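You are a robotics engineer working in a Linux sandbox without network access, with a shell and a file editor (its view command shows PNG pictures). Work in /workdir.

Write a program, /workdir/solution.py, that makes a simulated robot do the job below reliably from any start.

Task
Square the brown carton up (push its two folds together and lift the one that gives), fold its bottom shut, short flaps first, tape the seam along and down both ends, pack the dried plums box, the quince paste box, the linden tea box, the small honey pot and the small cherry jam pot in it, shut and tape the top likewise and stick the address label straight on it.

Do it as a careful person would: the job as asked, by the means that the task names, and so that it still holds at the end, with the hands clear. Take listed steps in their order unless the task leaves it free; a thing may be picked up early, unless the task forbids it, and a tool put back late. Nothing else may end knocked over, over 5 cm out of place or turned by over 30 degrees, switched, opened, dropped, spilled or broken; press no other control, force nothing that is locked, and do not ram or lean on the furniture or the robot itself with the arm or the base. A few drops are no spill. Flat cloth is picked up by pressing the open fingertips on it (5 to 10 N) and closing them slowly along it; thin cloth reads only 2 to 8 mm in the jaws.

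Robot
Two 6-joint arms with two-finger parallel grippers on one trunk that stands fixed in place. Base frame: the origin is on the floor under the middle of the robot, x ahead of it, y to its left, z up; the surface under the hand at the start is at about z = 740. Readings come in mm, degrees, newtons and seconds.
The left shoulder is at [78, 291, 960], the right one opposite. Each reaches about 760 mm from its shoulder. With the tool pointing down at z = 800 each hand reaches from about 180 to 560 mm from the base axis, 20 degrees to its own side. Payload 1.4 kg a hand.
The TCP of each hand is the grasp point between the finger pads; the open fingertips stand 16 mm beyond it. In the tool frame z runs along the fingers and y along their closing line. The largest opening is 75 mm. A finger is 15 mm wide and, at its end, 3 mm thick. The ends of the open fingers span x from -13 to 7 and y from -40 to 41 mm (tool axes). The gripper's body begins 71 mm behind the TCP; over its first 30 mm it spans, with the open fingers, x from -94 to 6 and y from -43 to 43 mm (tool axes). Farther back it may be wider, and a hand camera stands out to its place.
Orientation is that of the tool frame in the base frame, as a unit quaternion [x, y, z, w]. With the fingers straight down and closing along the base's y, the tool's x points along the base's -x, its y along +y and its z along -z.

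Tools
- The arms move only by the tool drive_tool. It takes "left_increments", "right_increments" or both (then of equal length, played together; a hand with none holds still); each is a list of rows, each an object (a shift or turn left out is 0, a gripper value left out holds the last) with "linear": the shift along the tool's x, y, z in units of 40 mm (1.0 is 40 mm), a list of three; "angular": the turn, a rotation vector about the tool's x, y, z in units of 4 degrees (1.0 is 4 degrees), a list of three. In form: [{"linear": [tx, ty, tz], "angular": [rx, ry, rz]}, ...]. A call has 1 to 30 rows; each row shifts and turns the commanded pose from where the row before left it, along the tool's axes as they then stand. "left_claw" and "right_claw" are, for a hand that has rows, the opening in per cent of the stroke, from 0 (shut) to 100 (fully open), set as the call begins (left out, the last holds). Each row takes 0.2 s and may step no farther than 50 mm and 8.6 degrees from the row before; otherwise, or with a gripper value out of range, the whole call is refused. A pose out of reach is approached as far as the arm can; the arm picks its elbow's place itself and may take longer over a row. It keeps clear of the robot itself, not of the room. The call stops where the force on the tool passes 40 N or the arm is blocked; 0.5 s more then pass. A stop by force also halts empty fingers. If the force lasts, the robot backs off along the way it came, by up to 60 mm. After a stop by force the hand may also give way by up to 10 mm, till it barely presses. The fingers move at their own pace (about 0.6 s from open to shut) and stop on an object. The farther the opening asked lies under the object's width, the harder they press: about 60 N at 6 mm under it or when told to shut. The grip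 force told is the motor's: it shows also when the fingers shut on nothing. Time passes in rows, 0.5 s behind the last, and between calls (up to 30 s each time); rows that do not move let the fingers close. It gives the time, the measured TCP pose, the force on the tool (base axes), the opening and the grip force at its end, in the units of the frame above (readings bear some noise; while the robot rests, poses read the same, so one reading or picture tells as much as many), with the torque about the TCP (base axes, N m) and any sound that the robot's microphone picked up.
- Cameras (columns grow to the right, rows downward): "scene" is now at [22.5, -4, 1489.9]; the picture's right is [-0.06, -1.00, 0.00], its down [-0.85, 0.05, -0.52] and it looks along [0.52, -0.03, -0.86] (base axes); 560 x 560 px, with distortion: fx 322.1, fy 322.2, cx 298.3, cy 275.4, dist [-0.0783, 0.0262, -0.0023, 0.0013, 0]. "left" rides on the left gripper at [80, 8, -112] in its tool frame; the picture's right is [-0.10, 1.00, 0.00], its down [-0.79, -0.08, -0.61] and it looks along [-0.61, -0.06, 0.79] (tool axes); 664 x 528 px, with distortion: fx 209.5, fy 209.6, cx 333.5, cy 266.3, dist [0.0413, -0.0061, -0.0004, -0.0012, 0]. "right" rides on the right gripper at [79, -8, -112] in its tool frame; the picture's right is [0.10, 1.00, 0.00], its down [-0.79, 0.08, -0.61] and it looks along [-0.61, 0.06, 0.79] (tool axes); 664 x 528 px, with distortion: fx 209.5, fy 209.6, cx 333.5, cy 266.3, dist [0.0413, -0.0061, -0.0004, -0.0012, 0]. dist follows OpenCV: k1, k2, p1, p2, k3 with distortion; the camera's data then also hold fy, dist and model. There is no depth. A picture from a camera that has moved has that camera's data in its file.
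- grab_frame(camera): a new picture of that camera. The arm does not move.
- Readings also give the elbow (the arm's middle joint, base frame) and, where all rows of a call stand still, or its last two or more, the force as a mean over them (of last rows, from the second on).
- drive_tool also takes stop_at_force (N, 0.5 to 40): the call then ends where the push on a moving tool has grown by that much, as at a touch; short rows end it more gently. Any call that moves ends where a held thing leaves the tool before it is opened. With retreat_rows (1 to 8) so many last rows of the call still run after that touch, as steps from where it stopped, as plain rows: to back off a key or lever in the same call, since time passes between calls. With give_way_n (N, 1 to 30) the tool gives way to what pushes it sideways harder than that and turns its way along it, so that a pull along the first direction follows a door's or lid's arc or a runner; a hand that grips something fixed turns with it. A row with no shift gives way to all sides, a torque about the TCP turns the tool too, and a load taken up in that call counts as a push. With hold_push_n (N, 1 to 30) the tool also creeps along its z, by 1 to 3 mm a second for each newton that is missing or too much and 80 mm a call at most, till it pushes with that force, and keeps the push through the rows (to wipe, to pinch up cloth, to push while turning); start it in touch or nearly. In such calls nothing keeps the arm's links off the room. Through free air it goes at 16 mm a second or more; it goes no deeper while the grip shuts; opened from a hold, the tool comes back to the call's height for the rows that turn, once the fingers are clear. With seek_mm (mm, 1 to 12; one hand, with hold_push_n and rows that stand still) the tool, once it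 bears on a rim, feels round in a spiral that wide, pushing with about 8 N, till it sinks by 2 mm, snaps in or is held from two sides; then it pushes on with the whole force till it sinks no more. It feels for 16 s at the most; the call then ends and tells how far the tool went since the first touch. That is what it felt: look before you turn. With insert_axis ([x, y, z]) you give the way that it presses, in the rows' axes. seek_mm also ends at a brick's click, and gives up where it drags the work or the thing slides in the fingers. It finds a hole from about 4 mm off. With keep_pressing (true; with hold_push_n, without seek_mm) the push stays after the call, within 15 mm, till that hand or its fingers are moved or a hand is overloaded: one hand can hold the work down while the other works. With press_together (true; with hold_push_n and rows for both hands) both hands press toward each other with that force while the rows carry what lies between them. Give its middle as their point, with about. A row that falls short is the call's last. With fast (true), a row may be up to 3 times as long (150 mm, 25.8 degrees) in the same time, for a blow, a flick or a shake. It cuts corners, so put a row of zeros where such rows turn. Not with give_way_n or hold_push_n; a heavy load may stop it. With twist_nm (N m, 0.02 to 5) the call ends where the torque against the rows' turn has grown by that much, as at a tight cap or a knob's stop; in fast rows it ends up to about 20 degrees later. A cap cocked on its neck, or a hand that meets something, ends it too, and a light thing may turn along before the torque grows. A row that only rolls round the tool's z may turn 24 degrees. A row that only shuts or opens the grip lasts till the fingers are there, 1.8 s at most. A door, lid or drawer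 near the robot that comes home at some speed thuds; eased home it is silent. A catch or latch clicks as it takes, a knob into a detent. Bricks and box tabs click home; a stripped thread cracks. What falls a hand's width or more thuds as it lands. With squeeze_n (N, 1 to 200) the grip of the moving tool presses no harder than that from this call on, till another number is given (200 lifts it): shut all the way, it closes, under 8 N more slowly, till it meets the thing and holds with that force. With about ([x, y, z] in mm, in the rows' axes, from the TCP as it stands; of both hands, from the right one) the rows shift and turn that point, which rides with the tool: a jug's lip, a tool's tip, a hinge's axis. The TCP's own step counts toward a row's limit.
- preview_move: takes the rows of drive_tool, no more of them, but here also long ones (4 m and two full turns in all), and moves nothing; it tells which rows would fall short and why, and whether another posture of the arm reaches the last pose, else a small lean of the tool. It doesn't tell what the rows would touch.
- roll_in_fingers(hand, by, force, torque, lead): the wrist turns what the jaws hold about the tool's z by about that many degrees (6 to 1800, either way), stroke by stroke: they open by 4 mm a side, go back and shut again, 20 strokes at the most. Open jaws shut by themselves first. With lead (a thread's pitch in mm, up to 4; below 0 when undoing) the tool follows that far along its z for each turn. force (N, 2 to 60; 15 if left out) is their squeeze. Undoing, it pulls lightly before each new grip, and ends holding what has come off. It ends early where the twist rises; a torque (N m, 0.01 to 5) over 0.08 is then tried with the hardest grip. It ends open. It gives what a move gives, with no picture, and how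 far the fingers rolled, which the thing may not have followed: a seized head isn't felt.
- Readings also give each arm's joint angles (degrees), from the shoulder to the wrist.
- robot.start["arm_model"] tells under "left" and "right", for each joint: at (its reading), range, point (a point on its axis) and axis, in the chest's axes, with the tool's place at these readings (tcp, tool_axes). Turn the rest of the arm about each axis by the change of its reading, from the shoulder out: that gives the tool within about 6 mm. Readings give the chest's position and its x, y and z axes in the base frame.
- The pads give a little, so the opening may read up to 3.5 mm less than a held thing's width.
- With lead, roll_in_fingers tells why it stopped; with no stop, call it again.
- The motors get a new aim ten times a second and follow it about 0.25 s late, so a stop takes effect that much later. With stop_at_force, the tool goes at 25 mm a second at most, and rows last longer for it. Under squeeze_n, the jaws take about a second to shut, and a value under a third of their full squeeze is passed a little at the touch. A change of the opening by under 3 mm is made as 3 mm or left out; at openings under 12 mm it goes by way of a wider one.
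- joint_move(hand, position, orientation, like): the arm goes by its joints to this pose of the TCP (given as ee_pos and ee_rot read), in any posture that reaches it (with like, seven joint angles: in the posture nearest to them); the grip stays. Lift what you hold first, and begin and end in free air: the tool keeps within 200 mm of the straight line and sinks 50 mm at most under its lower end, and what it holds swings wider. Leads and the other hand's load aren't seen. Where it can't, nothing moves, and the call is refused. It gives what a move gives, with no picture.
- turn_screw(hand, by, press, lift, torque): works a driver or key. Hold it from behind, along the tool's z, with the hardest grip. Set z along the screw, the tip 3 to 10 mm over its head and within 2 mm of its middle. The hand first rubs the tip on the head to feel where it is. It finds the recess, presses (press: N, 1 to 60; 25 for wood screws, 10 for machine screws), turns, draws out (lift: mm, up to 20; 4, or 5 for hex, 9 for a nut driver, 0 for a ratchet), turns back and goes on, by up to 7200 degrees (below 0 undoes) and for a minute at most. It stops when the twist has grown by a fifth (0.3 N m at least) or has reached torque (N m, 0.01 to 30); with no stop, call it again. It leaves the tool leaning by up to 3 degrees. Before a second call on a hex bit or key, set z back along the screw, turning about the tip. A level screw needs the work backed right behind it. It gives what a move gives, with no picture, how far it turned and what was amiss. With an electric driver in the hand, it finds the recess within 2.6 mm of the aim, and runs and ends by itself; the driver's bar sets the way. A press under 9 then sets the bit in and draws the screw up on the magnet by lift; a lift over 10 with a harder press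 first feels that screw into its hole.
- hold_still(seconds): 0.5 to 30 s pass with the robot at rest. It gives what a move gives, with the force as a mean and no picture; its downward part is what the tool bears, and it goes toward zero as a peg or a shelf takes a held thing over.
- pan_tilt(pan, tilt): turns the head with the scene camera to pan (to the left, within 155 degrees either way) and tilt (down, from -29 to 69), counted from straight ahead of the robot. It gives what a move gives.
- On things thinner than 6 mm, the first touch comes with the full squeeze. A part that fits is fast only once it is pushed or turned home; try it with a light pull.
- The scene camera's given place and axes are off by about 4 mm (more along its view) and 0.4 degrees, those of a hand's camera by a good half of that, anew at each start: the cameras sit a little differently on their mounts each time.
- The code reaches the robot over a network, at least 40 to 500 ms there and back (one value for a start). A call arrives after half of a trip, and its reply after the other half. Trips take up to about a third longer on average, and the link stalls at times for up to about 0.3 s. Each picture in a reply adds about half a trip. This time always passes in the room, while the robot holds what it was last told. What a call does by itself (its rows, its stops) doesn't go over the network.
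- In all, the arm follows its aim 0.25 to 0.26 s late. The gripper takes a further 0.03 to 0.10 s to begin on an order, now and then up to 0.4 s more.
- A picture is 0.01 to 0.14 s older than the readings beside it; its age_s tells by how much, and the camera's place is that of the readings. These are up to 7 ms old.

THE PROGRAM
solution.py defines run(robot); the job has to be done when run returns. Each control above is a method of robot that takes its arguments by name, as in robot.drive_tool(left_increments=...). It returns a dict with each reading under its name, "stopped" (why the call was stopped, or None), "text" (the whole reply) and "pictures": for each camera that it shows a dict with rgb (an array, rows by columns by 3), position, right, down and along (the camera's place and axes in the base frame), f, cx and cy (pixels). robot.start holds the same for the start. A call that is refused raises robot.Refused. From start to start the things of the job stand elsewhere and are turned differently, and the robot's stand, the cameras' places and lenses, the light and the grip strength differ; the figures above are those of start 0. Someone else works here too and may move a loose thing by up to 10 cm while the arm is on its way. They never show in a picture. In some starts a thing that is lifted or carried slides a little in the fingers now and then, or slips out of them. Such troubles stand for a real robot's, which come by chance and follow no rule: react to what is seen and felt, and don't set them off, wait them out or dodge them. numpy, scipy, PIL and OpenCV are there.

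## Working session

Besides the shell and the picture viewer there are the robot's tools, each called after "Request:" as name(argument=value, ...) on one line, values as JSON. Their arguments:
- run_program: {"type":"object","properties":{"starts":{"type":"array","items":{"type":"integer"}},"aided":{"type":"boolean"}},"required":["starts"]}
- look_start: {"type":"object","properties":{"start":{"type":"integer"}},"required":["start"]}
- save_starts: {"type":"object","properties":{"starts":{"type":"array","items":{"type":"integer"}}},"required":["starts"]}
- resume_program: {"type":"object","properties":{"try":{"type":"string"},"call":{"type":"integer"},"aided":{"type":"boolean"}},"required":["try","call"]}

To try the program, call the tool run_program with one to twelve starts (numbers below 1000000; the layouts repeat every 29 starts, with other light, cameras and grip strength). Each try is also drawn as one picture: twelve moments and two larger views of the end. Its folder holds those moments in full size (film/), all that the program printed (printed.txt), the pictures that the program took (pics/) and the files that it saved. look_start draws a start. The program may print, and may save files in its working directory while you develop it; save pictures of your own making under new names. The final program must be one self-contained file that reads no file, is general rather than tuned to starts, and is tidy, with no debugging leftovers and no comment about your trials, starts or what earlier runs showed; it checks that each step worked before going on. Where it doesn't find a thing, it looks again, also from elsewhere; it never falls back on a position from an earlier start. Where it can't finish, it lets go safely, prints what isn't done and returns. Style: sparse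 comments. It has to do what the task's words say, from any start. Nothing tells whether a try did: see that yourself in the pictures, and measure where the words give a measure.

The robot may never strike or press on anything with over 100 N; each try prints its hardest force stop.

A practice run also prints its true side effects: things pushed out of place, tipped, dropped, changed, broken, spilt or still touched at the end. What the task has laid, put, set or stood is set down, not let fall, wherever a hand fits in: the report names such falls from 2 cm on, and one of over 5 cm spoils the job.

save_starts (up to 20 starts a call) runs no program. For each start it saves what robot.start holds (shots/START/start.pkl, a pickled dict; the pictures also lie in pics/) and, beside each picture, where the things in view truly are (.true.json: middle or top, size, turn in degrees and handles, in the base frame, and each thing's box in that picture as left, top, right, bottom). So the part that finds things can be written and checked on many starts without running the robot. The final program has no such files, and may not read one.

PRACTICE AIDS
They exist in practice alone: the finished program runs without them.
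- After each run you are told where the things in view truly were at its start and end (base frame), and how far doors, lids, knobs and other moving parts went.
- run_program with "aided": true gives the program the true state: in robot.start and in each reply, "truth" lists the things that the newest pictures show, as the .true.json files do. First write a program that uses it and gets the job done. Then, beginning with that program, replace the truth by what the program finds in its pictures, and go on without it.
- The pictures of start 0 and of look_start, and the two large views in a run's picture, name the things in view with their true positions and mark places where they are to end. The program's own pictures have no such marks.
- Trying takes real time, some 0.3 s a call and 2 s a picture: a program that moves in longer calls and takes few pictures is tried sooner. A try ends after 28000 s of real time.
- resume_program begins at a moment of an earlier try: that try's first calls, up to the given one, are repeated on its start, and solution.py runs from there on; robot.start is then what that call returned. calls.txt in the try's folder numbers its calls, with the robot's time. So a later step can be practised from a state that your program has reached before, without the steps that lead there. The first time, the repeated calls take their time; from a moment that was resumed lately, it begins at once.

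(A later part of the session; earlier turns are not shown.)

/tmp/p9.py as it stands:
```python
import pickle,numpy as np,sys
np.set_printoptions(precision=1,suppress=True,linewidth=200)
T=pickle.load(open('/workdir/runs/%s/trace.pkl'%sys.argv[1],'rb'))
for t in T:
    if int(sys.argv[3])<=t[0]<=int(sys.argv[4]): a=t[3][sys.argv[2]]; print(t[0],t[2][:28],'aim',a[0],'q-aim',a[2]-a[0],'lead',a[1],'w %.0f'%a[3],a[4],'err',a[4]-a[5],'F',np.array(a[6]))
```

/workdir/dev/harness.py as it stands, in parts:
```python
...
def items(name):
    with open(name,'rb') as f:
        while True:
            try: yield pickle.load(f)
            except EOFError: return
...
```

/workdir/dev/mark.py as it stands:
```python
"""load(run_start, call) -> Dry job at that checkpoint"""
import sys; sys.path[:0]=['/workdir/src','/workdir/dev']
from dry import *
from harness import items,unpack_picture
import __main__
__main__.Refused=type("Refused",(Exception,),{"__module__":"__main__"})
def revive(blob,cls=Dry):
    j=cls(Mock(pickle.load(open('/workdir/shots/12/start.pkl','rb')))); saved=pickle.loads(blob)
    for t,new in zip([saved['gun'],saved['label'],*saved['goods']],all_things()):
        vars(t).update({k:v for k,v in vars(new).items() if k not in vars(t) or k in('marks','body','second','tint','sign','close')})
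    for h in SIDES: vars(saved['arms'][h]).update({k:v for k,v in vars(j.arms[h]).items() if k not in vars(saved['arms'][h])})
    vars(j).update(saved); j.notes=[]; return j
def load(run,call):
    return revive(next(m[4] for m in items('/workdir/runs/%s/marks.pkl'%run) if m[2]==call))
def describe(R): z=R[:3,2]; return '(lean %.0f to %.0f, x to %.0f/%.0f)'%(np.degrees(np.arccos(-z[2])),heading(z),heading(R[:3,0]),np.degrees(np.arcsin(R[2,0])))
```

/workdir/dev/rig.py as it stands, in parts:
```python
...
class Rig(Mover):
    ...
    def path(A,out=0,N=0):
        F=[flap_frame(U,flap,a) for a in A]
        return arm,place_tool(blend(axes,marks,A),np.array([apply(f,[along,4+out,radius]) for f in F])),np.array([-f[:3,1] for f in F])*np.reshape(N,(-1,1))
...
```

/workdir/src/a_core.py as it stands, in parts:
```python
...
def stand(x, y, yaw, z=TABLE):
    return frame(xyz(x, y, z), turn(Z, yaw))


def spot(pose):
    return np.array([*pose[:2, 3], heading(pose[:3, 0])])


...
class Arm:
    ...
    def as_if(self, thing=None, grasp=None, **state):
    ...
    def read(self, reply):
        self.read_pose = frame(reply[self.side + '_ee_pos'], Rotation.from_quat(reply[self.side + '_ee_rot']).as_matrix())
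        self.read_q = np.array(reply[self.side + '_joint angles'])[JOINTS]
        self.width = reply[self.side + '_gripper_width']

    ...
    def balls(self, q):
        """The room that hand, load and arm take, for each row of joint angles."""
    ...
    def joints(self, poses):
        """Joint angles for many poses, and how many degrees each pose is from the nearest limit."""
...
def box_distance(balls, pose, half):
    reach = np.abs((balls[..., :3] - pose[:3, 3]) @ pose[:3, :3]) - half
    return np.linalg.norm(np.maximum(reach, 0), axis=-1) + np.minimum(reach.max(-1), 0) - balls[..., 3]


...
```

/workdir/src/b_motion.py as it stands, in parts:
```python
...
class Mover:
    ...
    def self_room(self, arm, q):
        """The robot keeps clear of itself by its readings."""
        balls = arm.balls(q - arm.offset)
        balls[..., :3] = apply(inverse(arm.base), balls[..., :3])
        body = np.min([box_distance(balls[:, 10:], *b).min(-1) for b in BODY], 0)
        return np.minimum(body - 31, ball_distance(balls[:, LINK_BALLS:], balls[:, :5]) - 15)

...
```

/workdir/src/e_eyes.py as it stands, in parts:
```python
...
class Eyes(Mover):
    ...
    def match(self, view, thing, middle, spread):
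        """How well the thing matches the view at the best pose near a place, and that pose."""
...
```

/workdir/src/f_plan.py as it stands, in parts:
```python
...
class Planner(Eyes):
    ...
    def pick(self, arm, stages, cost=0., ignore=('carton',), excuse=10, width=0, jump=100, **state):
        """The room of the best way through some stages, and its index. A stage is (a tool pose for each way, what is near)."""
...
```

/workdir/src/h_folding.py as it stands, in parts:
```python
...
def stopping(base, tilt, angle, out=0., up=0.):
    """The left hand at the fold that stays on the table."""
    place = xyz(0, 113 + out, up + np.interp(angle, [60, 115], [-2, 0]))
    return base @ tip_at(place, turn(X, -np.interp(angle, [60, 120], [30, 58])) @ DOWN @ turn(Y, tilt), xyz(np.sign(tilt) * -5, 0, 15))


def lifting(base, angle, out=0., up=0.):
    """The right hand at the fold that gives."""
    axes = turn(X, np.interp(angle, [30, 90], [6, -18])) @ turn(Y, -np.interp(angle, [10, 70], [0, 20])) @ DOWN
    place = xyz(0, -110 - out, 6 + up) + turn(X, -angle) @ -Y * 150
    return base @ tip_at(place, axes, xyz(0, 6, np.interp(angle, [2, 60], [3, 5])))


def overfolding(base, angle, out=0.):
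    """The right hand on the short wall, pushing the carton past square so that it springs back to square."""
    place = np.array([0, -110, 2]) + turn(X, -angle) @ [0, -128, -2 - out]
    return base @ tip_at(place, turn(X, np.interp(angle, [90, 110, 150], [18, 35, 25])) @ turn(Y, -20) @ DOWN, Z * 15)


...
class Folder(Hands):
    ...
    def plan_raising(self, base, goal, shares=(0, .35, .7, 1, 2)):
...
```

View /workdir/dev/m.png

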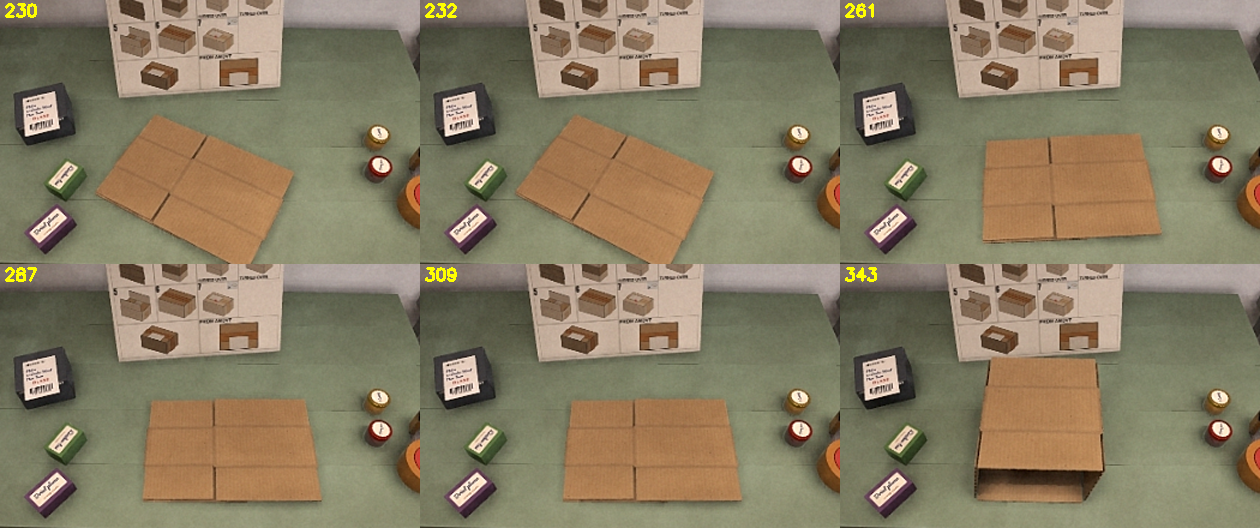

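```bash
cd /workdir; cat > /tmp/c2.py <<'E'
import pickle,numpy as np,glob,re
np.set_printoptions(precision=0,suppress=True,linewidth=200)
for r in sorted(glob.glob('/workdir/runs/10[59]_*')):
    try: T=pickle.load(open(r+'/trace.pkl','rb'))
    except Exception: continue
    L=open(r+'/log.txt').read()
    tubes=[(int(m[0]),m[1],m[2]) for m in re.findall(r'(\d+) +\d+ +tube (\[.*?\]) (\d+) exp',L)]
    for i,t in enumerate(T):
        if re.match(r'square_up:\d+',t[2]) and t[1]-T[i-1][1]>9.5 and T[i-1][2].startswith('both'):
            l,g=t[3]['left'],t[3]['right']; after=next((x for x in tubes if x[0]>t[0]),None)
            print(r[-12:],'L',l[4],'err',l[4]-l[5],'R',g[4],'err',g[4]-g[5],'dist-nom %.0f'%(np.linalg.norm(l[4]-g[4])-np.linalg.norm(l[5]-g[5])),'->',after[1:] if after else None)
E
python3 /tmp/c2.py; grep -h "  drag \[" -A1 runs/109_*/log.txt runs/105_*/log.txt | grep -v "^--" | cut -c13-100 | paste - - | head -40
```

```text
/105_start31 L [379. 170. 748.] err [-2.  4.  1.] R [415.  -4. 843.] err [ -3.  -8. -13.] dist-nom 3 -> ('[412.1  46.2  13.9]', '93')
/105_start38 L [389.  72. 749.] err [-4.  4.  1.] R [ 414. -105.  845.] err [ -8.  -9. -11.] dist-nom 4 -> ('[423.  -61.6  11.4]', '95')
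/105_start45 L [466. 139. 748.] err [ 1.  2. -0.] R [447. -36. 843.] err [ -9.  -7. -13.] dist-nom 2 -> ('[463.1  14.1  -3. ]', '91')
/105_start48 L [393. 126. 750.] err [3. 2. 2.] R [416. -49. 846.] err [ -5. -10. -11.] dist-nom 2 -> ('[415.4   4.2  12.1]', '92')
/105_start50 L [405. 112. 750.] err [1. 3. 2.] R [425. -62. 845.] err [ -6.  -8. -12.] dist-nom 1 -> ('[429.7  -5.6  10. ]', '90')
/105_start52 L [419.  73. 746.] err [-2.  4. -3.] R [ 447. -103.  842.] err [ -5.  -8. -14.] dist-nom 4 -> ('[443.5 -55.3  11.3]', '96')
/105_start61 L [406.  33. 749.] err [-2.  4.  1.] R [ 432. -141.  844.] err [ -6.  -7. -12.] dist-nom 2 -> ('[431.5 -89.8  11.6]', '94')
/105_start62 L [383.  80. 751.] err [-1.  2.  3.] R [411. -98. 846.] err [ -1. -12. -10.] dist-nom 6 -> ('[413.2 -48.9  11.4]', '96')
/105_start64 L [570. 103. 752.] err [80. 54.  4.] R [ 336. -185.  793.] err [-105.  -74.  -63.] dist-nom 175 -> ('[467.  -48.5 -13.8]', '2')
/105_start64 L [488.  54. 749.] err [ 1. -2.  1.] R [ 434. -110.  845.] err [-10.  -6. -12.] dist-nom -1 -> ('[454.4 -69.8 -16.1]', '94')
/105_start66 L [469. 151. 751.] err [-1.  4.  2.] R [453. -29. 842.] err [ -7. -10. -15.] dist-nom 4 -> ('[466.2  23.4  -1.6]', '92')
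/105_start71 L [469. 134. 748.] err [ 1. -1.  0.] R [421. -33. 846.] err [ -7.  -7. -10.] dist-nom 2 -> ('[442.1  16.6 -11.2]', '91')
/105_start72 L [458. 138. 749.] err [3. 3. 1.] R [440. -40. 844.] err [ -7.  -8. -12.] dist-nom 4 -> ('[454.7   8.8  -1.5]', '93')
109_start290 L [571.  67. 751.] err [77. 52.  3.] R [ 338. -216.  794.] err [-101.  -74.  -62.] dist-nom 170 -> ('[514.5  31.7 -16.1]', '23')
109_start290 L [489.  11. 748.] err [ 4. -0.  0.] R [ 436. -153.  848.] err [-7. -4. -9.] dist-nom 1 -> ('[ 453.7 -112.9  -13.5]', '95')
109_start312 L [395. 130. 751.] err [-5.  6.  2.] R [426. -50. 847.] err [ 1. -9. -9.] dist-nom 8 -> ('[420.4   4.9  11.1]', '86')
109_start318 L [387. 172. 749.] err [-3.  6.  1.] R [417.  -5. 845.] err [  7.  -6. -11.] dist-nom 5 -> ('[414.4  51.   10.5]', '87')
109_start320 L [469. 152. 751.] err [ 6. -1.  3.] R [448. -22. 845.] err [ -4. -10. -12.] dist-nom 1 -> ('[459.6  29.1  -2.9]', '92')
109_start329 L [503.  33. 746.] err [ 1.  2. -2.] R [ 463. -140.  845.] err [ -6.  -8. -11.] dist-nom 5 -> ('[479.7 -90.9 -10.2]', '91')
109_start330 L [420.  58. 749.] err [-0.  1.  1.] R [ 440. -119.  846.] err [ -6. -11. -10.] dist-nom 4 -> ('[444.2 -72.9   9.5]', '95')
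109_start331 L [408.  31. 750.] err [ 1. -2.  2.] R [ 426. -142.  847.] err [ -8. -11.  -9.] dist-nom 1 -> ('[432.  -92.2  10.2]', '94')
109_start339 L [419. 114. 749.] err [3. 3. 1.] R [413. -60. 847.] err [ -3.  -5. -10.] dist-nom 1 -> ('[416.   -9.6  -0.2]', '91')
109_start343 L [444. 149. 749.] err [-1. -0.  1.] R [437. -26. 849.] err [-9. -9. -8.] dist-nom 3 -> ('[446.7  25.5   1.9]', '93')
109_start345 L [448. 151. 749.] err [2. 9. 1.] R [432. -33. 843.] err [ -8.  -9. -13.] dist-nom 9 -> ('[446.   30.4  -0.9]', '80')
109_start350 L [366. 112. 750.] err [-2.  4.  2.] R [398. -63. 844.] err [ -8. -11. -12.] dist-nom 4 -> ('[400.1 -14.4  13.9]', '96')
109_start361 L [449. 130. 750.] err [-2.  1.  2.] R [403. -38. 849.] err [-8. -6. -8.] dist-nom 2 -> ('[424.3  12.7 -12.7]', '89')
  drag [438.9 -49.   -0. ] [ 405. -115.    6.]	  tube [400.5 -35.9   6.8] 2 expected [397.2 -40.4   6. ]
  drag [ 409.4 -110.3    6.8] [ 435. -190.  -12.]	  tube [ 455.7 -104.9  -16.8] 2 expected [ 450.6 -116.6  -12. ]
  drag [493.7 -40.4 -16.1] [ 435. -190.  -12.]	  tube [ 456.8 -110.9  -13.3] 2 expected [ 450.6 -116.6  -12. ]
  drag [ 488.5 -146.5  133.2] [405.  30. 124.]	  box [404.6  29.5 123.9] [90, 90, 90, 94] expected [405.  30. 124.] [90, 90, 90, 94]
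  drag [438.1  29.   10.8] [435. -85.  12.]	  tube [422.   -1.1  10.8] 2 expected [419.4 -11.6  12. ]
  drag [438.5  -1.4  30.7] [405. -40.  12.]	  tube [408.9  40.6   9.3] 2 expected [389.4  33.4  12. ]
  drag [ 486.3 -139.1  136.1] [420. -30. 124.]	  box [421.7 -32.6 125. ] [90, 90, 85, 90] expected [420. -30. 124.] [90, 90, 85, 90]
  drag [ 493.1 -135.6  132.4] [450. -60. 120.]	  box [454.9 -71.2 121.9] [90, 90, 90, 90] expected [450. -60. 120.] [90, 90, 90, 90]
  drag [482.4  50.6 -32.9] [450. -70.   0.]	  tube [458.   27.3  -1.5] 2 expected [450.   5.   0.]
  drag [ 458.5 -116.2   18.2] [ 465. -175.   -6.]	  tube [480.5 -93.2  -9.3] 2 expected [ 472.8 -100.4   -6. ]
  drag [ 470.8 -142.1  137. ] [ 450. -105.  112.]	  box [ 453.2 -109.1  114.6] [90, 90, 86, 90] expected [ 450. -105.  112.] [90, 90, 86, 
  drag [478.7   8.8  95.4] [ 405. -115.   12.]	  tube [398.5 -48.6  19.9] 2 expected [389.4 -41.6  12. ]
  drag [ 424.  -119.1   19.9] [ 465. -145.   12.]	  tube [443.7 -67.7  10. ] 2 expected [449.4 -71.6  12. ]
  drag [ 494.8 -141.3  132.8] [360. -30. 130.]	  box [366.  -33.7 131.2] [90, 90, 85, 90] expected [360. -30. 130.] [90, 90, 85, 90]
  drag [ 490.4 -139.4  132.2] [435. -15. 126.]	  box [442.1 -27.5 125.4] [90, 90, 90, 90] expected [435. -15. 126.] [90, 90, 90, 90]
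  drag [439.5 -50.1  -0.2] [ 405. -100.   12.]	  tube [396.6 -17.5  13.8] 2 expected [389.4 -26.6  12. ]
  drag [414.5 -90.3  13.8] [ 450. -175.   12.]	  tube [431.  -90.   10.6] 2 expected [ 434.4 -101.6   12. ]
  drag [ 500.  -137.1  133.7] [435. -30. 124.]	  box [432.2 -32.1 123.8] [90, 90, 90, 90] expected [435. -30. 124.] [90, 90, 90, 90]
  drag [ 486.7 -138.1  132.6] [465. -60. 126.]	  box [468.5 -69.2 126.1] [90, 90, 90, 90] expected [465. -60. 126.] [90, 90, 90, 90]
  drag [484.4 -33.1 -79.1] [420. -85.   6.]	  tube [419.1 -14.5   2. ] 2 expected [412.2 -10.4   6. ]
  drag [ 480.7 -137.6  133.7] [435. -30. 124.]	  box [429.4 -28.8 123.1] [90, 90, 85, 90] expected [435. -30. 124.] [90, 90, 85, 90]
  drag [ 485.5 -138.4  132.2] [435. -30. 126.]	  box [437.1 -39.4 125.1] [90, 90, 90, 90] expected [435. -30. 126.] [90, 90, 90, 90]
  drag [457.   40.3 -16.2] [450. -70.   0.]	  tube [449.2  23.5   1.9] 2 expected [450.   5.   0.]
  drag [ 500.4 -150.4  140.9] [ 490. -135.  132.]	  box [ 491.  -139.4  133.3] [90, 90, 90, 90] expected [ 490. -135.  132.] [90, 90, 90, 
  drag [ 530.2 -178.2  135.9] [ 490. -150.  138.]	  box [ 495.6 -150.9  136.6] [90, 90, 90, 90] expected [ 490. -150.  138.] [90, 90, 90, 
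  drag [ 499.5 -155.2  137.3] [465. -45. 118.]	  box [460.8 -43.2 119.8] [90, 90, 90, 90] expected [465. -45. 118.] [90, 90, 90, 90]
  drag [ 492.3 -136.3  132. ] [435. -15. 114.]	  box [436.3 -23.5 116.5] [90, 90, 90, 90] expected [435. -15. 114.] [90, 90, 90, 90]
  drag [443.9  16.3 -28.2] [450. -70.  -0.]	  tube [438.2  21.4   2.8] 2 expected [450.   5.  -0.]
  drag [441.9 -53.5   2.8] [450. -70.   0.]	  tube [445.3  16.3  -0. ] 2 expected [450.   5.   0.]
  drag [445.2 -58.7  -0. ] [450. -70.   0.]	  tube [445.5  15.9  -0. ] 2 expected [450.   5.   0.]
  drag [432.5  -5.4   0.4] [ 420. -100.   12.]	  tube [401.2 -12.8  15.2] 2 expected [404.4 -26.6  12. ]
  drag [ 493.6 -131.9  134. ] [420. -15. 124.]	  box [423.2 -20.1 124.8] [90, 90, 84, 90] expected [420. -15. 124.] [90, 90, 84, 90]
  drag [ 493.1 -139.   131.6] [465. -15. 126.]	  box [470.1 -26.4 126.3] [90, 90, 90, 90] expected [465. -15. 126.] [90, 90, 90, 90]
  drag [386.8 107.5  83.8] [405. -70. -12.]	  tube [424.2  14.6  -9.9] 2 expected [420.6   3.4 -12. ]
  drag [411.3 -59.3  -9.9] [405. -70. -12.]	  tube [424.2   6.  -12.3] 2 expected [420.6   3.4 -12. ]
  drag [ 436.8 -250.2  122.4] [ 400. -195.  120.]	  box [ 406.5 -200.6  121.5] [90, 90, 90, 90] expected [ 400. -195.  120.] [90, 90, 90, 
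  drag [ 417.6 -216.4  121.8] [ 416.3 -220.7  132.9]	  box [ 417.8 -221.1  128. ] [90, 90, 90, 90] expected [ 416.3 -220.7  132.9] [90, 90, 9
  drag [ 417.8 -221.1  128. ] [ 400. -195.  120.]	  box [ 404.  -201.6  122.2] [90, 90, 90, 90] expected [ 400. -195.  120.] [90, 90, 90, 
  drag [ 404.  -201.6  122.2] [ 400. -195.  120.]	  box [ 404.1 -201.4  122.2] [90, 90, 90, 90] expected [ 400. -195.  120.] [90, 90, 90, 
  drag [ 404.1 -201.4  122.2] [ 400. -195.  120.]	  box [ 404.1 -201.3  122.2] [90, 90, 90, 90] expected [ 400. -195.  120.] [90, 90, 90, 
```

```bash
cd /workdir; sed -n '/MARK 13/,/MARK 14/p' runs/109_start290/log.txt | cut -c1-230 | head -24; grep -l "square_up" runs/105_*/log.txt runs/109_*/log.txt | while read f; do grep -H "TROUBLE.*square_up" $f | grep -v NoRoom | cut -c1-330; done; grep -n "square" runs/107_*/printed.txt | cut -c1-200
```

```text
  196   297 MARK 13 square the carton up
  197   297   tube [438.9  26.   -0. ] 2 expected [439.   25.7  -0.1]
  197   297    truth base [440.0, 25.0, 742.0] 0.0 []
  214   332   drag [438.9 -49.   -0. ] [ 405. -115.    6.]
  219   343   tube [400.5 -35.9   6.8] 2 expected [397.2 -40.4   6. ]
  219   343    truth base [402.0, -37.0, 742.0] 7.0 []
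  235   375       l drag:179<lay_out:87<square_up:96<attempt:255 [474. -32. 764.] err [13.  6.  2.  1. -3.  1.] lag 42
  235   375       r drag:179<lay_out:87<square_up:96<attempt:255 [ 389. -329.  768.] err [-13.   8.   4.   2.   3.   0.] lag 27
  236   377       l drag:180<lay_out:87<square_up:96<attempt:255 [474. -32. 766.] err [13.  7.  3.  1. -2.  1.] lag 18
  236   377       r drag:180<lay_out:87<square_up:96<attempt:255 [ 390. -329.  768.] err [-13.   8.   4.   2.   2.   0.] lag 18
  237   379   drag [ 409.4 -110.3    6.8] [ 435. -190.  -12.]
  242   391   tube [ 455.7 -104.9  -16.8] 2 expected [ 450.6 -116.6  -12. ]
  242   391    truth base [457.0, -106.0, 742.0] -17.0 []
  242   391   squaring room, tilt 3.9434722862893565 -12
   TEXT 267 stopped in row 11 (left hand): the force on the tool passed its limit at 40 N (the readings are from after the stop); the commanded pose is now the me
  267   459   resume stopped in row 11 (left hand): the force on the to square_up:123<attempt:255
  267   459 TROUBLE Trouble('stopped in row 11 (left hand): the force on the tool passed its limit at 40 N (the readings are from after the stop); the commanded pose is now the measured one') resume:72<drive:63<push:94<square_up:1
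  270   459    truth snap tube 70 [481.6 -57.4 820. ] x [-37.  -92.9  -0.1] z [ 92.9 -37.   -0.2]
  273   464       l release:83<empty:233<let_go:245<attempt:260 [538.  90. 770.] err [  4.   0. -15.   1.  -1.   0.] lag 21
  283   482 MARK 13 square the carton up
  284   482   tube [514.5  31.7 -16.1] 23 expected [ 455.7 -104.9  -16.8]
  284   482    truth base [513.0, 27.0, 742.0] -16.0 []
  303   526   drag [493.7 -40.4 -16.1] [ 435. -190.  -12.]
  308   537   tube [ 456.8 -110.9  -13.3] 2 expected [ 450.6 -116.6  -12. ]
runs/105_start52/log.txt:  322   478 TROUBLE Trouble('stopped in row 26 (right hand): the force on the tool passed its limit at 40 N (the readings are from after the stop); the commanded pose is now the measured one') resume:72<drive:63<push:94<both:101<square_up:115<attempt:247
runs/109_start290/log.txt:  267   459 TROUBLE Trouble('stopped in row 11 (left hand): the force on the tool passed its limit at 40 N (the readings are from after the stop); the commanded pose is now the measured one') resume:72<drive:63<push:94<square_up:123<attempt:255
runs/107_start318/printed.txt:2:331 s: starting over to square the carton up (stopped in row 6 (left hand): the force on the tool passed its limit at 40 N (the readings are from after the stop); the c
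```

```bash
cd /workdir; export OMP_NUM_THREADS=1; cat > /tmp/c3.py <<'E'
import sys; sys.path[:0]=['/workdir/src','/workdir/dev']
from mark import *
np.set_printoptions(precision=1,suppress=True,linewidth=190)
j=load('109_start345',310); base=j.base; print(spot(base),j.opening)
for tilt in (0,-12,-24,12,24,-36):
    print(tilt,[ (key,round(j.pick(j.left,[(stopping(base,np.array([tilt]),*key),[])])[0],1)) for key in ((2,6,40),(2,),(80,6,40),(80,),(128,),(110,12,4),(110,22,45))])
print([round(j.pick(j.right,[(p,[])])[0],1) for p in [lifting(base,80,12,40),lifting(base,80),lifting(base,90),overfolding(base,90),overfolding(base,128)]], j.plan_raising(base, base @ stand(-20, 0, 90, 0), [0, .5])[0])
a=j.left; q=a.joints(stopping(base,0,128))[0]
with a.as_if(width=0):
    b=a.balls(q)
    print({n:round(min(box_distance(b,*x).min() for x in bl),1) for n,bl in j.blocks.items() if bl}, j.self_room(a,np.atleast_2d(q)))
E
python3 /tmp/c3.py; python3 /tmp/p9.py 109_start290 left 256 267 | cut -c1-20,118-230;  python3 /tmp/p9.py 109_start290 right 256 267 | cut -c1-20,118-230
```

```text
[446.   30.4  -0.9] 79.50965424229976
0 [((2, 6, 40), np.float64(22.0)), ((2,), np.float64(12.6)), ((80, 6, 40), np.float64(22.0)), ((80,), np.float64(12.9)), ((128,), np.float64(-10.5)), ((110, 12, 4), np.float64(-1.4)), ((110, 22, 45), np.float64(21.6))]
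-12 [((2, 6, 40), np.float64(22.0)), ((2,), np.float64(12.8)), ((80, 6, 40), np.float64(22.0)), ((80,), np.float64(13.1)), ((128,), np.float64(-1.5)), ((110, 12, 4), np.float64(-5.9)), ((110, 22, 45), np.float64(22.0))]
-24 [((2, 6, 40), np.float64(22.0)), ((2,), np.float64(12.7)), ((80, 6, 40), np.float64(22.0)), ((80,), np.float64(13.1)), ((128,), np.float64(-3.1)), ((110, 12, 4), np.float64(-9.1)), ((110, 22, 45), np.float64(22.0))]
12 [((2, 6, 40), np.float64(22.0)), ((2,), np.float64(12.1)), ((80, 6, 40), np.float64(22.0)), ((80,), np.float64(12.5)), ((128,), np.float64(-11.3)), ((110, 12, 4), np.float64(-12.9)), ((110, 22, 45), np.float64(15.9))]
24 [((2, 6, 40), np.float64(-4.4)), ((2,), np.float64(2.2)), ((80, 6, 40), np.float64(-6.8)), ((80,), np.float64(-1.0)), ((128,), np.float64(-29.8)), ((110, 12, 4), np.float64(-26.0)), ((110, 22, 45), np.float64(-32.8))]
-36 [((2, 6, 40), np.float64(22.0)), ((2,), np.float64(12.6)), ((80, 6, 40), np.float64(22.0)), ((80,), np.float64(13.0)), ((128,), np.float64(-13.8)), ((110, 12, 4), np.float64(-6.5)), ((110, 22, 45), np.float64(22.0))]
[np.float64(22.0), np.float64(22.0), np.float64(22.0), np.float64(22.0), np.float64(22.0)] 11.275202020131317
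{'table': np.float64(-1.8), 'leaflet': np.float64(155.7), 'carton': np.float64(-1.0), 'tape gun': np.float64(549.9), 'address label': np.float64(-10.5), 'dried plums box': np.float64(16.0), 'linden tea box': np.float64(7.7), 'quince paste box': np.float64(227.3), 'honey pot': np.float64(528.7), 'cherry jam pot': np.float64(504.4)} [178.]
256 square_up:105<at. 0. 0. 0.] w 0 [494.3  16.5 759.2] err [ 0.3  0.6 -1.5] F [-7.6  3.4  1.2]
257 square_up:106<at. 0. 0. 0.] w 0 [494.6  16.4 759.1] err [ 0.6  0.5 -1.5] F [-7.5  3.2  0.6]
258 square_up:107<at. 0. 0. 0.] w 0 [494.6  16.4 759.1] err [ 0.7  0.5 -1.5] F [-7.6  3.4  1.9]
259 square_up:108<at.4  0.7  0.6  1.9 -0.5] w 0 [494.9  16.6 753.2] err [0.9 0.7 1.6] F [-0.4  1.7  8.4]
260 square_up:110<at.4  0.7  0.6  1.9 -0.5] w 0 [493.5  14.5 753.3] err [1.3 4.4 1.7] F [-5.6  4.6  8.5]
261 both:101<square_8   0.9   0.   -3.3 -15.5   4.3] w 0 [490.5   3.8 755.7] err [-1.7 -6.4  4.1] F [ 2.5 25.3  9.2]
262 both:101<square_  1.4  0.7  0.4  0.9 -0.2] w 0 [492.4   9.8 754.2] err [-0.7 -3.3  3.8] F [-4.2 10.3  9.6]
263 both:101<square_  1.4  0.7  0.4  0.9 -0.2] w 0 [505.6  33.5 751.8] err [12.6 20.4  1.4] F [ 4.   8.3 10.6]
264 both:101<square_  1.4  0.6  0.3  0.4 -0.1] w 0 [511.  39. 752.] err [17.9 25.9  1.6] F [-1.3 12.7 13. ]
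265 both:101<square_  1.4  0.7  0.5  2.5 -0.7] w 0 [570.3  67.  751.1] err [76.5 51.6  2.8] F [ 0.1 12.2 10.5]
266 square_up:121<at.4  0.7  0.5  2.5 -0.7] w 0 [570.6  67.  751. ] err [76.8 51.6  2.7] F [ 0.4 12.7 12. ]
267 square_up:123<at. 0. 0. 0.] w 0 [540.9  52.2 753. ] err [43.9 26.1 -0.3] F [-4.5  0.8  1. ]
256 square_up:105<at. 0. 0. 0. 0. 0.] w 0 [ 375.2 -370.6  792.9] err [-0.2  0.8 -0.8] F [ 0.7 -0.4  2. ]
257 square_up:106<at. 0. 0. 0. 0. 0.] w 0 [ 376.8 -371.7  758.5] err [ 1.4 -0.2  2.9] F [-0.3 -0.1  2.8]
258 square_up:107<at. 0. 0. 0. 0. 0.] w 0 [ 374.9 -370.6  755.9] err [-0.5  0.8  0.2] F [-0.3 -0.7  3.4]
259 square_up:108<at. 0. 0. 0. 0. 0.] w 0 [ 375.  -370.6  755.9] err [-0.4  0.8  0.2] F [-1.   0.   3.8]
260 square_up:110<at. 0. 0. 0. 0. 0.] w 0 [ 375.8 -369.   755.5] err [-3.1 -9.1  1.8] F [-3.3 -2.6  5.7]
261 both:101<square_ [  5.2  -0.1  -0.3  -1.6 -20.7   5.5] w 0 [ 382.  -347.2  756.2] err [ 3.2 12.7  2.5] F [ -7.3 -19.6   6. ]
262 both:101<square_] lead [ 0.6  1.9  1.  -2.7 -4.3  1.2] w 0 [ 377.6 -337.5  836.8] err [ -43.5 -123.6  -65.7] F [ 2.6 -9.9  0.2]
263 both:101<square_ [ 0.6  1.9  1.  -2.7 -4.3  1.2] w 0 [ 378.5 -276.6  907.5] err [-42.6 -62.6   5.1] F [-11.6 -18.6   6.5]
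264 both:101<square_ [ 0.8 -0.1 -0.3 -1.7 -2.7  0.8] w 0 [ 374.6 -287.9  869.3] err [-42.6 -72.9 -14.2] F [ -1.8 -14.8   6.1]
265 both:101<square_ [ 0.4  1.2  0.8  1.5  0.3 -0.2] w 0 [ 338.2 -216.7  794.1] err [-101.1  -74.8  -62.2] F [-18.8 -17.7   5. ]
266 square_up:121<at0.4  1.2  0.8  1.5  0.3 -0.2] w 0 [ 338.1 -216.   794.1] err [-101.2  -74.1  -62.2] F [-18.2 -17.2   3.6]
267 square_up:123<at. 0. 0. 0. 0. 0.] w 0 [ 418.3 -211.7  874.2] err [ 7.8 25.3 -7. ] F [ 1.3 -1.1  1.3]
```

```bash
cd /workdir; sed -n '/MARK 18/,$p' runs/109_start361/log.txt | cut -c1-175 | sed -n '1,75p'
```

```text
  476   834 MARK 18 tape the bottom
  477   834   box [ 430.7 -118.6   93.8] [86, 86, 33, 42] expected [ 430.6 -118.3   93.7] [86, 86, 33, 42]
  477   834    truth  [432.0, -117.0] 93 
  477   834   carry [ 430.7 -118.6   93.8] [ 400. -195.  120.]
  492   866   grip left 2.7
  501   883   box [ 401.8 -203.6  120.7] [86, 86, 33, 42] expected [ 400. -195.  120.] [86, 86, 33, 42]
  501   883    truth  [404.0, -202.0] 120 fb=34 rb=86
  501   883   ready room 12
  511   908 MARK 18 tape the bottom
  515   918   box [ 404.  -203.6  121.1] [86, 86, 42, 48] expected [ 401.8 -203.6  120.7] [86, 86, 48, 48]
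  515   918    truth  [406.0, -203.0] 121 fb=45 rb=87
  515   918   ready room 12
  515   918   see tape gun [ 234.2 -531.2   10.2] err [-2.2  0.9  0.2]
  522   932   confirm tape gun moved [ 4.2 -1.8 -0.6] err [ 1.9 -1.  -0.3]
  526   938   grip right 21.9
  530   943   gun in hand [ 2.   0.1 -0.2 -0.5 -0.4  0.9] roller [2.3 3.6 1.6]
  541   963       l lay_tape:149<tape_up:202<attempt:255 [ 356. -131.  924.] err [-12.  14.  -6.   4.   2.  -0.] lag 122
  547   974   gun in hand [ 1.9  0.3  0.  -0.2 -0.2  0.9] roller [2.2 3.5 1. ]
  553   982      (-131,-1,7) (-127,0,4) (-125,-0,4)R (-125,0,4)
  553   982   felt [-2.2  0.   0. ]
  557   987      (-125,1,15)R (-125,1,22) (-125,1,28) (-125,1,40)R
  558   988      (-130,2,42)
  561   992      (-131,-2,60) (-120,-1,75) (-106,-1,69)
  566   996      (-106,-1,66) (-104,-1,65) (-106,-1,65) (-105,-0,63) (-104,1,62)
  571  1004      (-90,3,62)R (-64,3,62)R (-46,2,61)R (-23,2,61)R (-9,3,62)R
  581  1024      (16,6,61)R (31,4,62) (45,-1,62)R (62,0,63)R (80,4,64)R (95,5,64)R
  582  1025      (98,3,66)
  582  1025   felt [ 0.  -0.   2.6]
  592  1042      (104,-1,70)
  595  1046      (125,-4,68) (131,-3,54) (128,-0,40)
  600  1050      (127,-1,39) (125,-1,40) (121,0,43) (118,1,44) (118,1,44)
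  605  1056      (118,3,38) (117,3,29) (117,4,22) (117,4,12) (117,3,7)
  607  1058      (118,3,8) (121,2,6)
  609  1061      (138,1,9) (154,1,8)
  614  1073   tape (np.float64(5.0), np.float64(-56.0)) False 12 False
  614  1073   put tape gun [ 230. -535.   10.]
   TEXT 617 heard: snap
  624  1099   grip right 22.0
  628  1105 MARK 18 tape the bottom
  631  1110   box [ 405.1 -204.2  121.2] [90, 90, 90, 90] expected [ 404.  -203.6  121.1] [90, 90, 90, 90]
  631  1110    truth  [407.0, -204.0] 121 fb=90 rb=90 rw=90
  631  1110   cover 0.79 offset [ 1.3  0.  -0.6]
  631  1110   ready room 12
  631  1110   see tape gun [ 224.9 -532.1    9. ] err [-2.1  0.9  0. ]
  638  1124   confirm tape gun moved [ 5.3 -1.6 -0.3] err [ 3.1 -0.6 -0.2]
  646  1135   grip right 21.9
  650  1140   gun in hand [-1.8  0.2 -0.1 -0.3  0.9  0.6] roller [-1.1  2.6 -3.1]
  660  1159       l lay_tape:149<tape_up:202<attempt:255 [ 352. -120.  925.] err [-17.  26.  -6.   6.   3.   0.] lag 117
  668  1172   gun in hand [-1.9  0.1  0.2 -0.5  1.   0.7] roller [-1.   2.8 -3.2]
  674  1180      (-130,-0,7) (-128,-1,4) (-125,-1,4)R (-125,-1,5)
  674  1180   felt [-2.4  0.   0. ]
  678  1185      (-125,1,12)R (-125,1,22) (-125,1,32)R (-125,-0,41)
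  679  1186      (-130,1,45)
  682  1190      (-132,-2,59) (-118,1,73) (-106,-1,69)
  687  1194      (-105,-0,66) (-105,0,66) (-104,0,63) (-104,0,63) (-104,1,63)
  692  1202      (-94,1,62)R (-68,1,62)R (-45,2,62)R (-23,2,62)R (-10,1,62)R
  702  1222      (14,2,62)R (30,3,62)R (45,1,62) (61,0,63)R (79,5,63)R (98,4,64)R
  703  1223      (101,1,65)
  703  1223   felt [-0.  -0.   2.1]
  716  1243      (101,1,70)
  719  1247      (121,-2,68) (131,-2,55) (127,-2,39)
  724  1252      (127,-2,39) (125,-0,39) (120,1,42) (116,2,42) (116,3,42)
  729  1257      (115,3,38) (115,4,30) (115,4,22) (115,4,17) (116,4,9)
  731  1260      (116,5,7) (120,4,5)
  733  1262      (139,2,6) (152,-0,7)
  738  1274   tape (np.float64(5.0), np.float64(-56.0)) False 12 False
  738  1274   put tape gun [ 230. -535.   10.]
   TEXT 741 heard: snap
  748  1303   grip right 22.0
  752  1309 MARK 18 tape the bottom
  755  1314   box [ 407.5 -207.7  121.9] [90, 90, 90, 90] expected [ 405.1 -204.2  121.2] [90, 90, 90, 90]
  755  1314    truth  [410.0, -207.0] 121 fb=90 rb=90 rw=90
  755  1314   cover 0.79 offset [ 1.4 -0.1 -1.4]
  755  1314   ready room 12
  755  1314   see tape gun [ 226.3 -533.9    9.7] err [-2.1  1.2 -0.3]
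```

```bash
cd /workdir; sed -n '/MARK 18/,$p' runs/109_start343/log.txt | cut -c1-175 | grep -v -E "gun in hand|confirm|see tape|grip right|truth  $" | sed -n '4,100p'
```

```text
  410   680   carry [414.4 -55.6 100.5] [ 490. -135.  132.]
  420   698   grip left 2.7
  429   718   box [ 486.5 -135.1  136.7] [86, 86, 32, 37] expected [ 490. -135.  132.] [86, 86, 32, 37]
  429   718    truth  [484.0, -136.0] 136 
  429   718   ready room 13
  437   740 MARK 18 tape the bottom
  441   750   box [ 490.1 -133.4  136.6] [86, 86, 43, 48] expected [ 486.5 -135.1  136.7] [86, 86, 48, 48]
  441   750    truth  [488.0, -135.0] 136 
  441   750   ready room 13
  471   796       l lay_tape:149<tape_up:202<attempt:255 [429. -73. 924.] err [-11.  13.  -7.   3.   3.   1.] lag 124
  486   816      (-131,-2,2) (-128,-0,6) (-126,-0,6)R (-126,-0,6)
  486   816   felt [-3.4  0.   0. ]
  490   821      (-126,2,18) (-126,3,22) (-126,3,33) (-126,0,41)
  491   822      (-132,-2,45)
  494   826      (-133,-3,57) (-121,1,60) (-101,2,65)
  499   831      (-104,-0,65) (-106,-1,68) (-107,-0,67) (-105,0,64) (-105,1,64)
   TEXT 500 heard: snap, rip
  504   838      (-96,1,63)RS (-69,3,63)R (-47,1,63)R (-25,1,63)R (-10,1,63)R
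  514   857      (15,2,63)R (30,0,64) (45,-1,65)R (62,1,66)R (78,-0,66)R (98,1,67)R
  515   858      (99,0,68)
  515   858   felt [0.  0.  4.3]
   TEXT 523 stopped in row 6 (left hand): the arm was blocked (hand on something outside); the commanded pose is now the measured one
  523   873   resume stopped in row 6 (left hand): the arm was blocked  lean_on:87<lay_tape:173<tape_up:202<attempt:255
  525   876      (102,-1,69)
   TEXT 526 right hand out of reach, approached as far as the arm can: row 3 (row 3: the arm would meet the other arm; short by 3.0 mm and 0.0 degrees)
  526   878   resume an arm fell short of its path roll:127<round_edge:135<lay_tape:174<tape_up:202<attempt:255
   TEXT 527 left hand out of reach, approached as far as the arm can: row 1 (row 1: the arm would meet the other arm; short by 25.0 mm and 5.0 degrees)
  527   879   resume an arm fell short of its path roll:127<round_edge:135<lay_tape:174<tape_up:202<attempt:255
   TEXT 528 left hand out of reach, approached as far as the arm can: row 1 (row 1: the arm would meet the other arm; short by 24.0 mm and 5.0 degrees)
  528   880   resume an arm fell short of its path roll:127<round_edge:135<lay_tape:174<tape_up:202<attempt:255
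  531   884      (115,-1,73) (117,0,73) (117,0,73) (117,-0,73) (129,1,53) (129,-2,41)
  536   888      (126,-2,39) (124,-2,42) (123,-2,41) (117,-1,44) (114,1,47)
  537   890      (106,10,44)
  537   890 TROUBLE Trouble('the roller has left the carton') roll:130<stretch:142<lay_tape:175<tape_up:202<attempt:255
  540   890    truth snap [498.0, -151.0] 140 bb=90 bt=1 bw=90 fb=90 lb=90 lt=0 lw=90
  546   902   put tape gun [ 373.7 -561.6   39.8]
   TEXT 549 heard: snap
  553   924       r put_down:126<empty:231<let_go:245<attempt:260 [ 401. -549.  776.] err [11. -1. 14.  0. -4.  1.] lag 13
  561   937 MARK 18 tape the bottom
  562   937   box [ 500.4 -150.4  140.9] [90, 90, 90, 90] expected [ 490.1 -133.4  136.6] [90, 90, 90, 90]
  562   937    truth  [498.0, -151.0] 140 
  562   937   cover 0.79 offset [ 0.9 -0.3 -1.1]
  586   978   drag [ 500.4 -150.4  140.9] [ 490. -135.  132.]
  591   989   box [ 491.  -139.4  133.3] [90, 90, 90, 90] expected [ 490. -135.  132.] [90, 90, 90, 90]
  591   989    truth  [490.0, -140.0] 132 
  591   989   ready room 13
  618  1031       l lay_tape:149<tape_up:202<attempt:255 [422. -65. 923.] err [-22.  24.  -7.   5.   5.   0.] lag 118
  631  1049      (-133,-3,13) (-128,-1,5) (-126,-1,5)R (-126,-1,5)
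  631  1049   felt [-3.4  0.   0. ]
  635  1054      (-126,2,14) (-126,2,25) (-126,2,33) (-127,1,43)
  636  1055      (-132,-1,46)
  639  1059      (-136,-5,62) (-119,-1,64) (-106,-0,65)
  644  1064      (-107,-1,66) (-106,-0,65) (-106,1,64) (-106,1,64) (-106,1,64)
   TEXT 645 heard: snap, rip
  649  1071      (-94,-0,63)RS (-69,1,63)R (-46,2,63)R (-26,1,63)R (-9,2,63)R
  659  1090      (15,2,64)R (30,0,64) (42,0,65)R (64,1,66)R (78,-0,66)R (97,1,67)R
  660  1091      (100,-1,68)
  660  1091   felt [0.  0.  4.7]
  673  1111      (101,1,78)
   TEXT 674 right hand out of reach, approached as far as the arm can: row 3 (row 3: the arm would meet the other arm; short by 6.0 mm and 0.0 degrees)
  674  1112   resume an arm fell short of its path roll:127<round_edge:135<lay_tape:174<tape_up:202<attempt:255
  677  1116      (115,-3,70) (117,-0,72) (128,0,56) (128,-2,40)
  682  1121      (127,-3,42) (124,-3,43) (122,-1,44) (121,-2,46) (120,-2,47)R
  687  1126      (117,2,39) (117,2,30)R (118,4,23) (117,4,14) (118,4,9)
  689  1128      (118,3,8) (120,3,7)
  691  1131      (133,5,12) (150,3,9)
  697  1143   tape (np.float64(5.0), np.float64(-62.0)) False 13 True
  697  1143   put tape gun [ 365. -565.   40.]
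   TEXT 700 heard: snap
  712  1173 MARK 18 tape the bottom
  715  1178   box [ 494.4 -142.1  134.7] [90, 90, 90, 90] expected [ 491.  -139.4  133.3] [90, 90, 90, 90]
  715  1178    truth  [493.0, -143.0] 134 
  715  1178   cover 1.00 offset [ 0.6 -0.8 -1.4]
  715  1178   ready room 13
   TEXT 741 stopped in row 17 (left hand): the arm was blocked (hand on something outside); the commanded pose is now the measured one
  741  1218   resume stopped in row 17 (left hand): the arm was blocked lay_tape:149<tape_up:202<attempt:255
  742  1221       l lay_tape:149<tape_up:202<attempt:255 [418. -65. 924.] err [-19.  19.  -6.   5.   5.   0.] lag 95
  742  1221       l lay_tape:149<tape_up:202<attempt:255 [418. -65. 924.] err [-19.  19.  -6.   5.   5.   0.] lag 95
  757  1242      (-130,-1,4) (-129,-1,4) (-126,-1,5)R (-126,-1,5)
  757  1242   felt [-3.4  0.   0. ]
  761  1247      (-126,1,19) (-126,1,23)R (-126,2,33)R (-126,1,43)
  762  1248      (-132,2,43)
  765  1252      (-135,-3,57) (-117,-1,67) (-105,-0,66)
  770  1256      (-105,-1,67) (-105,-1,65) (-107,-1,64)R (-107,-1,64) (-107,0,63)
  775  1264      (-93,2,63)R (-67,2,63)R (-47,2,63)R (-26,1,63)R (-10,1,63)R
  786  1283      (16,1,63)R (28,1,64)R (43,1,65)R (62,1,66) (78,-1,66)R (109,2,53)R
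  787  1284      (106,6,43)
  787  1284 TROUBLE Trouble('the roller has left the carton') roll:130<lay_tape:168<tape_up:202<attempt:255
  790  1284    truth snap [506.0, -156.0] 135 bb=90 fb=90 ft=-0 lb=90 lt=0 lw=90
  791  1286       r let_go:241<attempt:260 [ 320.   37. 1030.] err [ -3.   2. -15.  -1.   1.   0.] lag 37
  791  1286   put tape gun [ 368.5 -564.8   40.1]
   TEXT 794 heard: snap
  806  1321 MARK 18 tape the bottom
  807  1321   box [ 508.7 -156.6  135.4] [90, 90, 90, 90] expected [ 494.4 -142.1  134.7] [90, 90, 90, 90]
  807  1321    truth  [507.0, -157.0] 135 
  807  1321   cover 1.00 offset [ 0.1 -0.8 -2.1]
  807  1321   ready room 10
```

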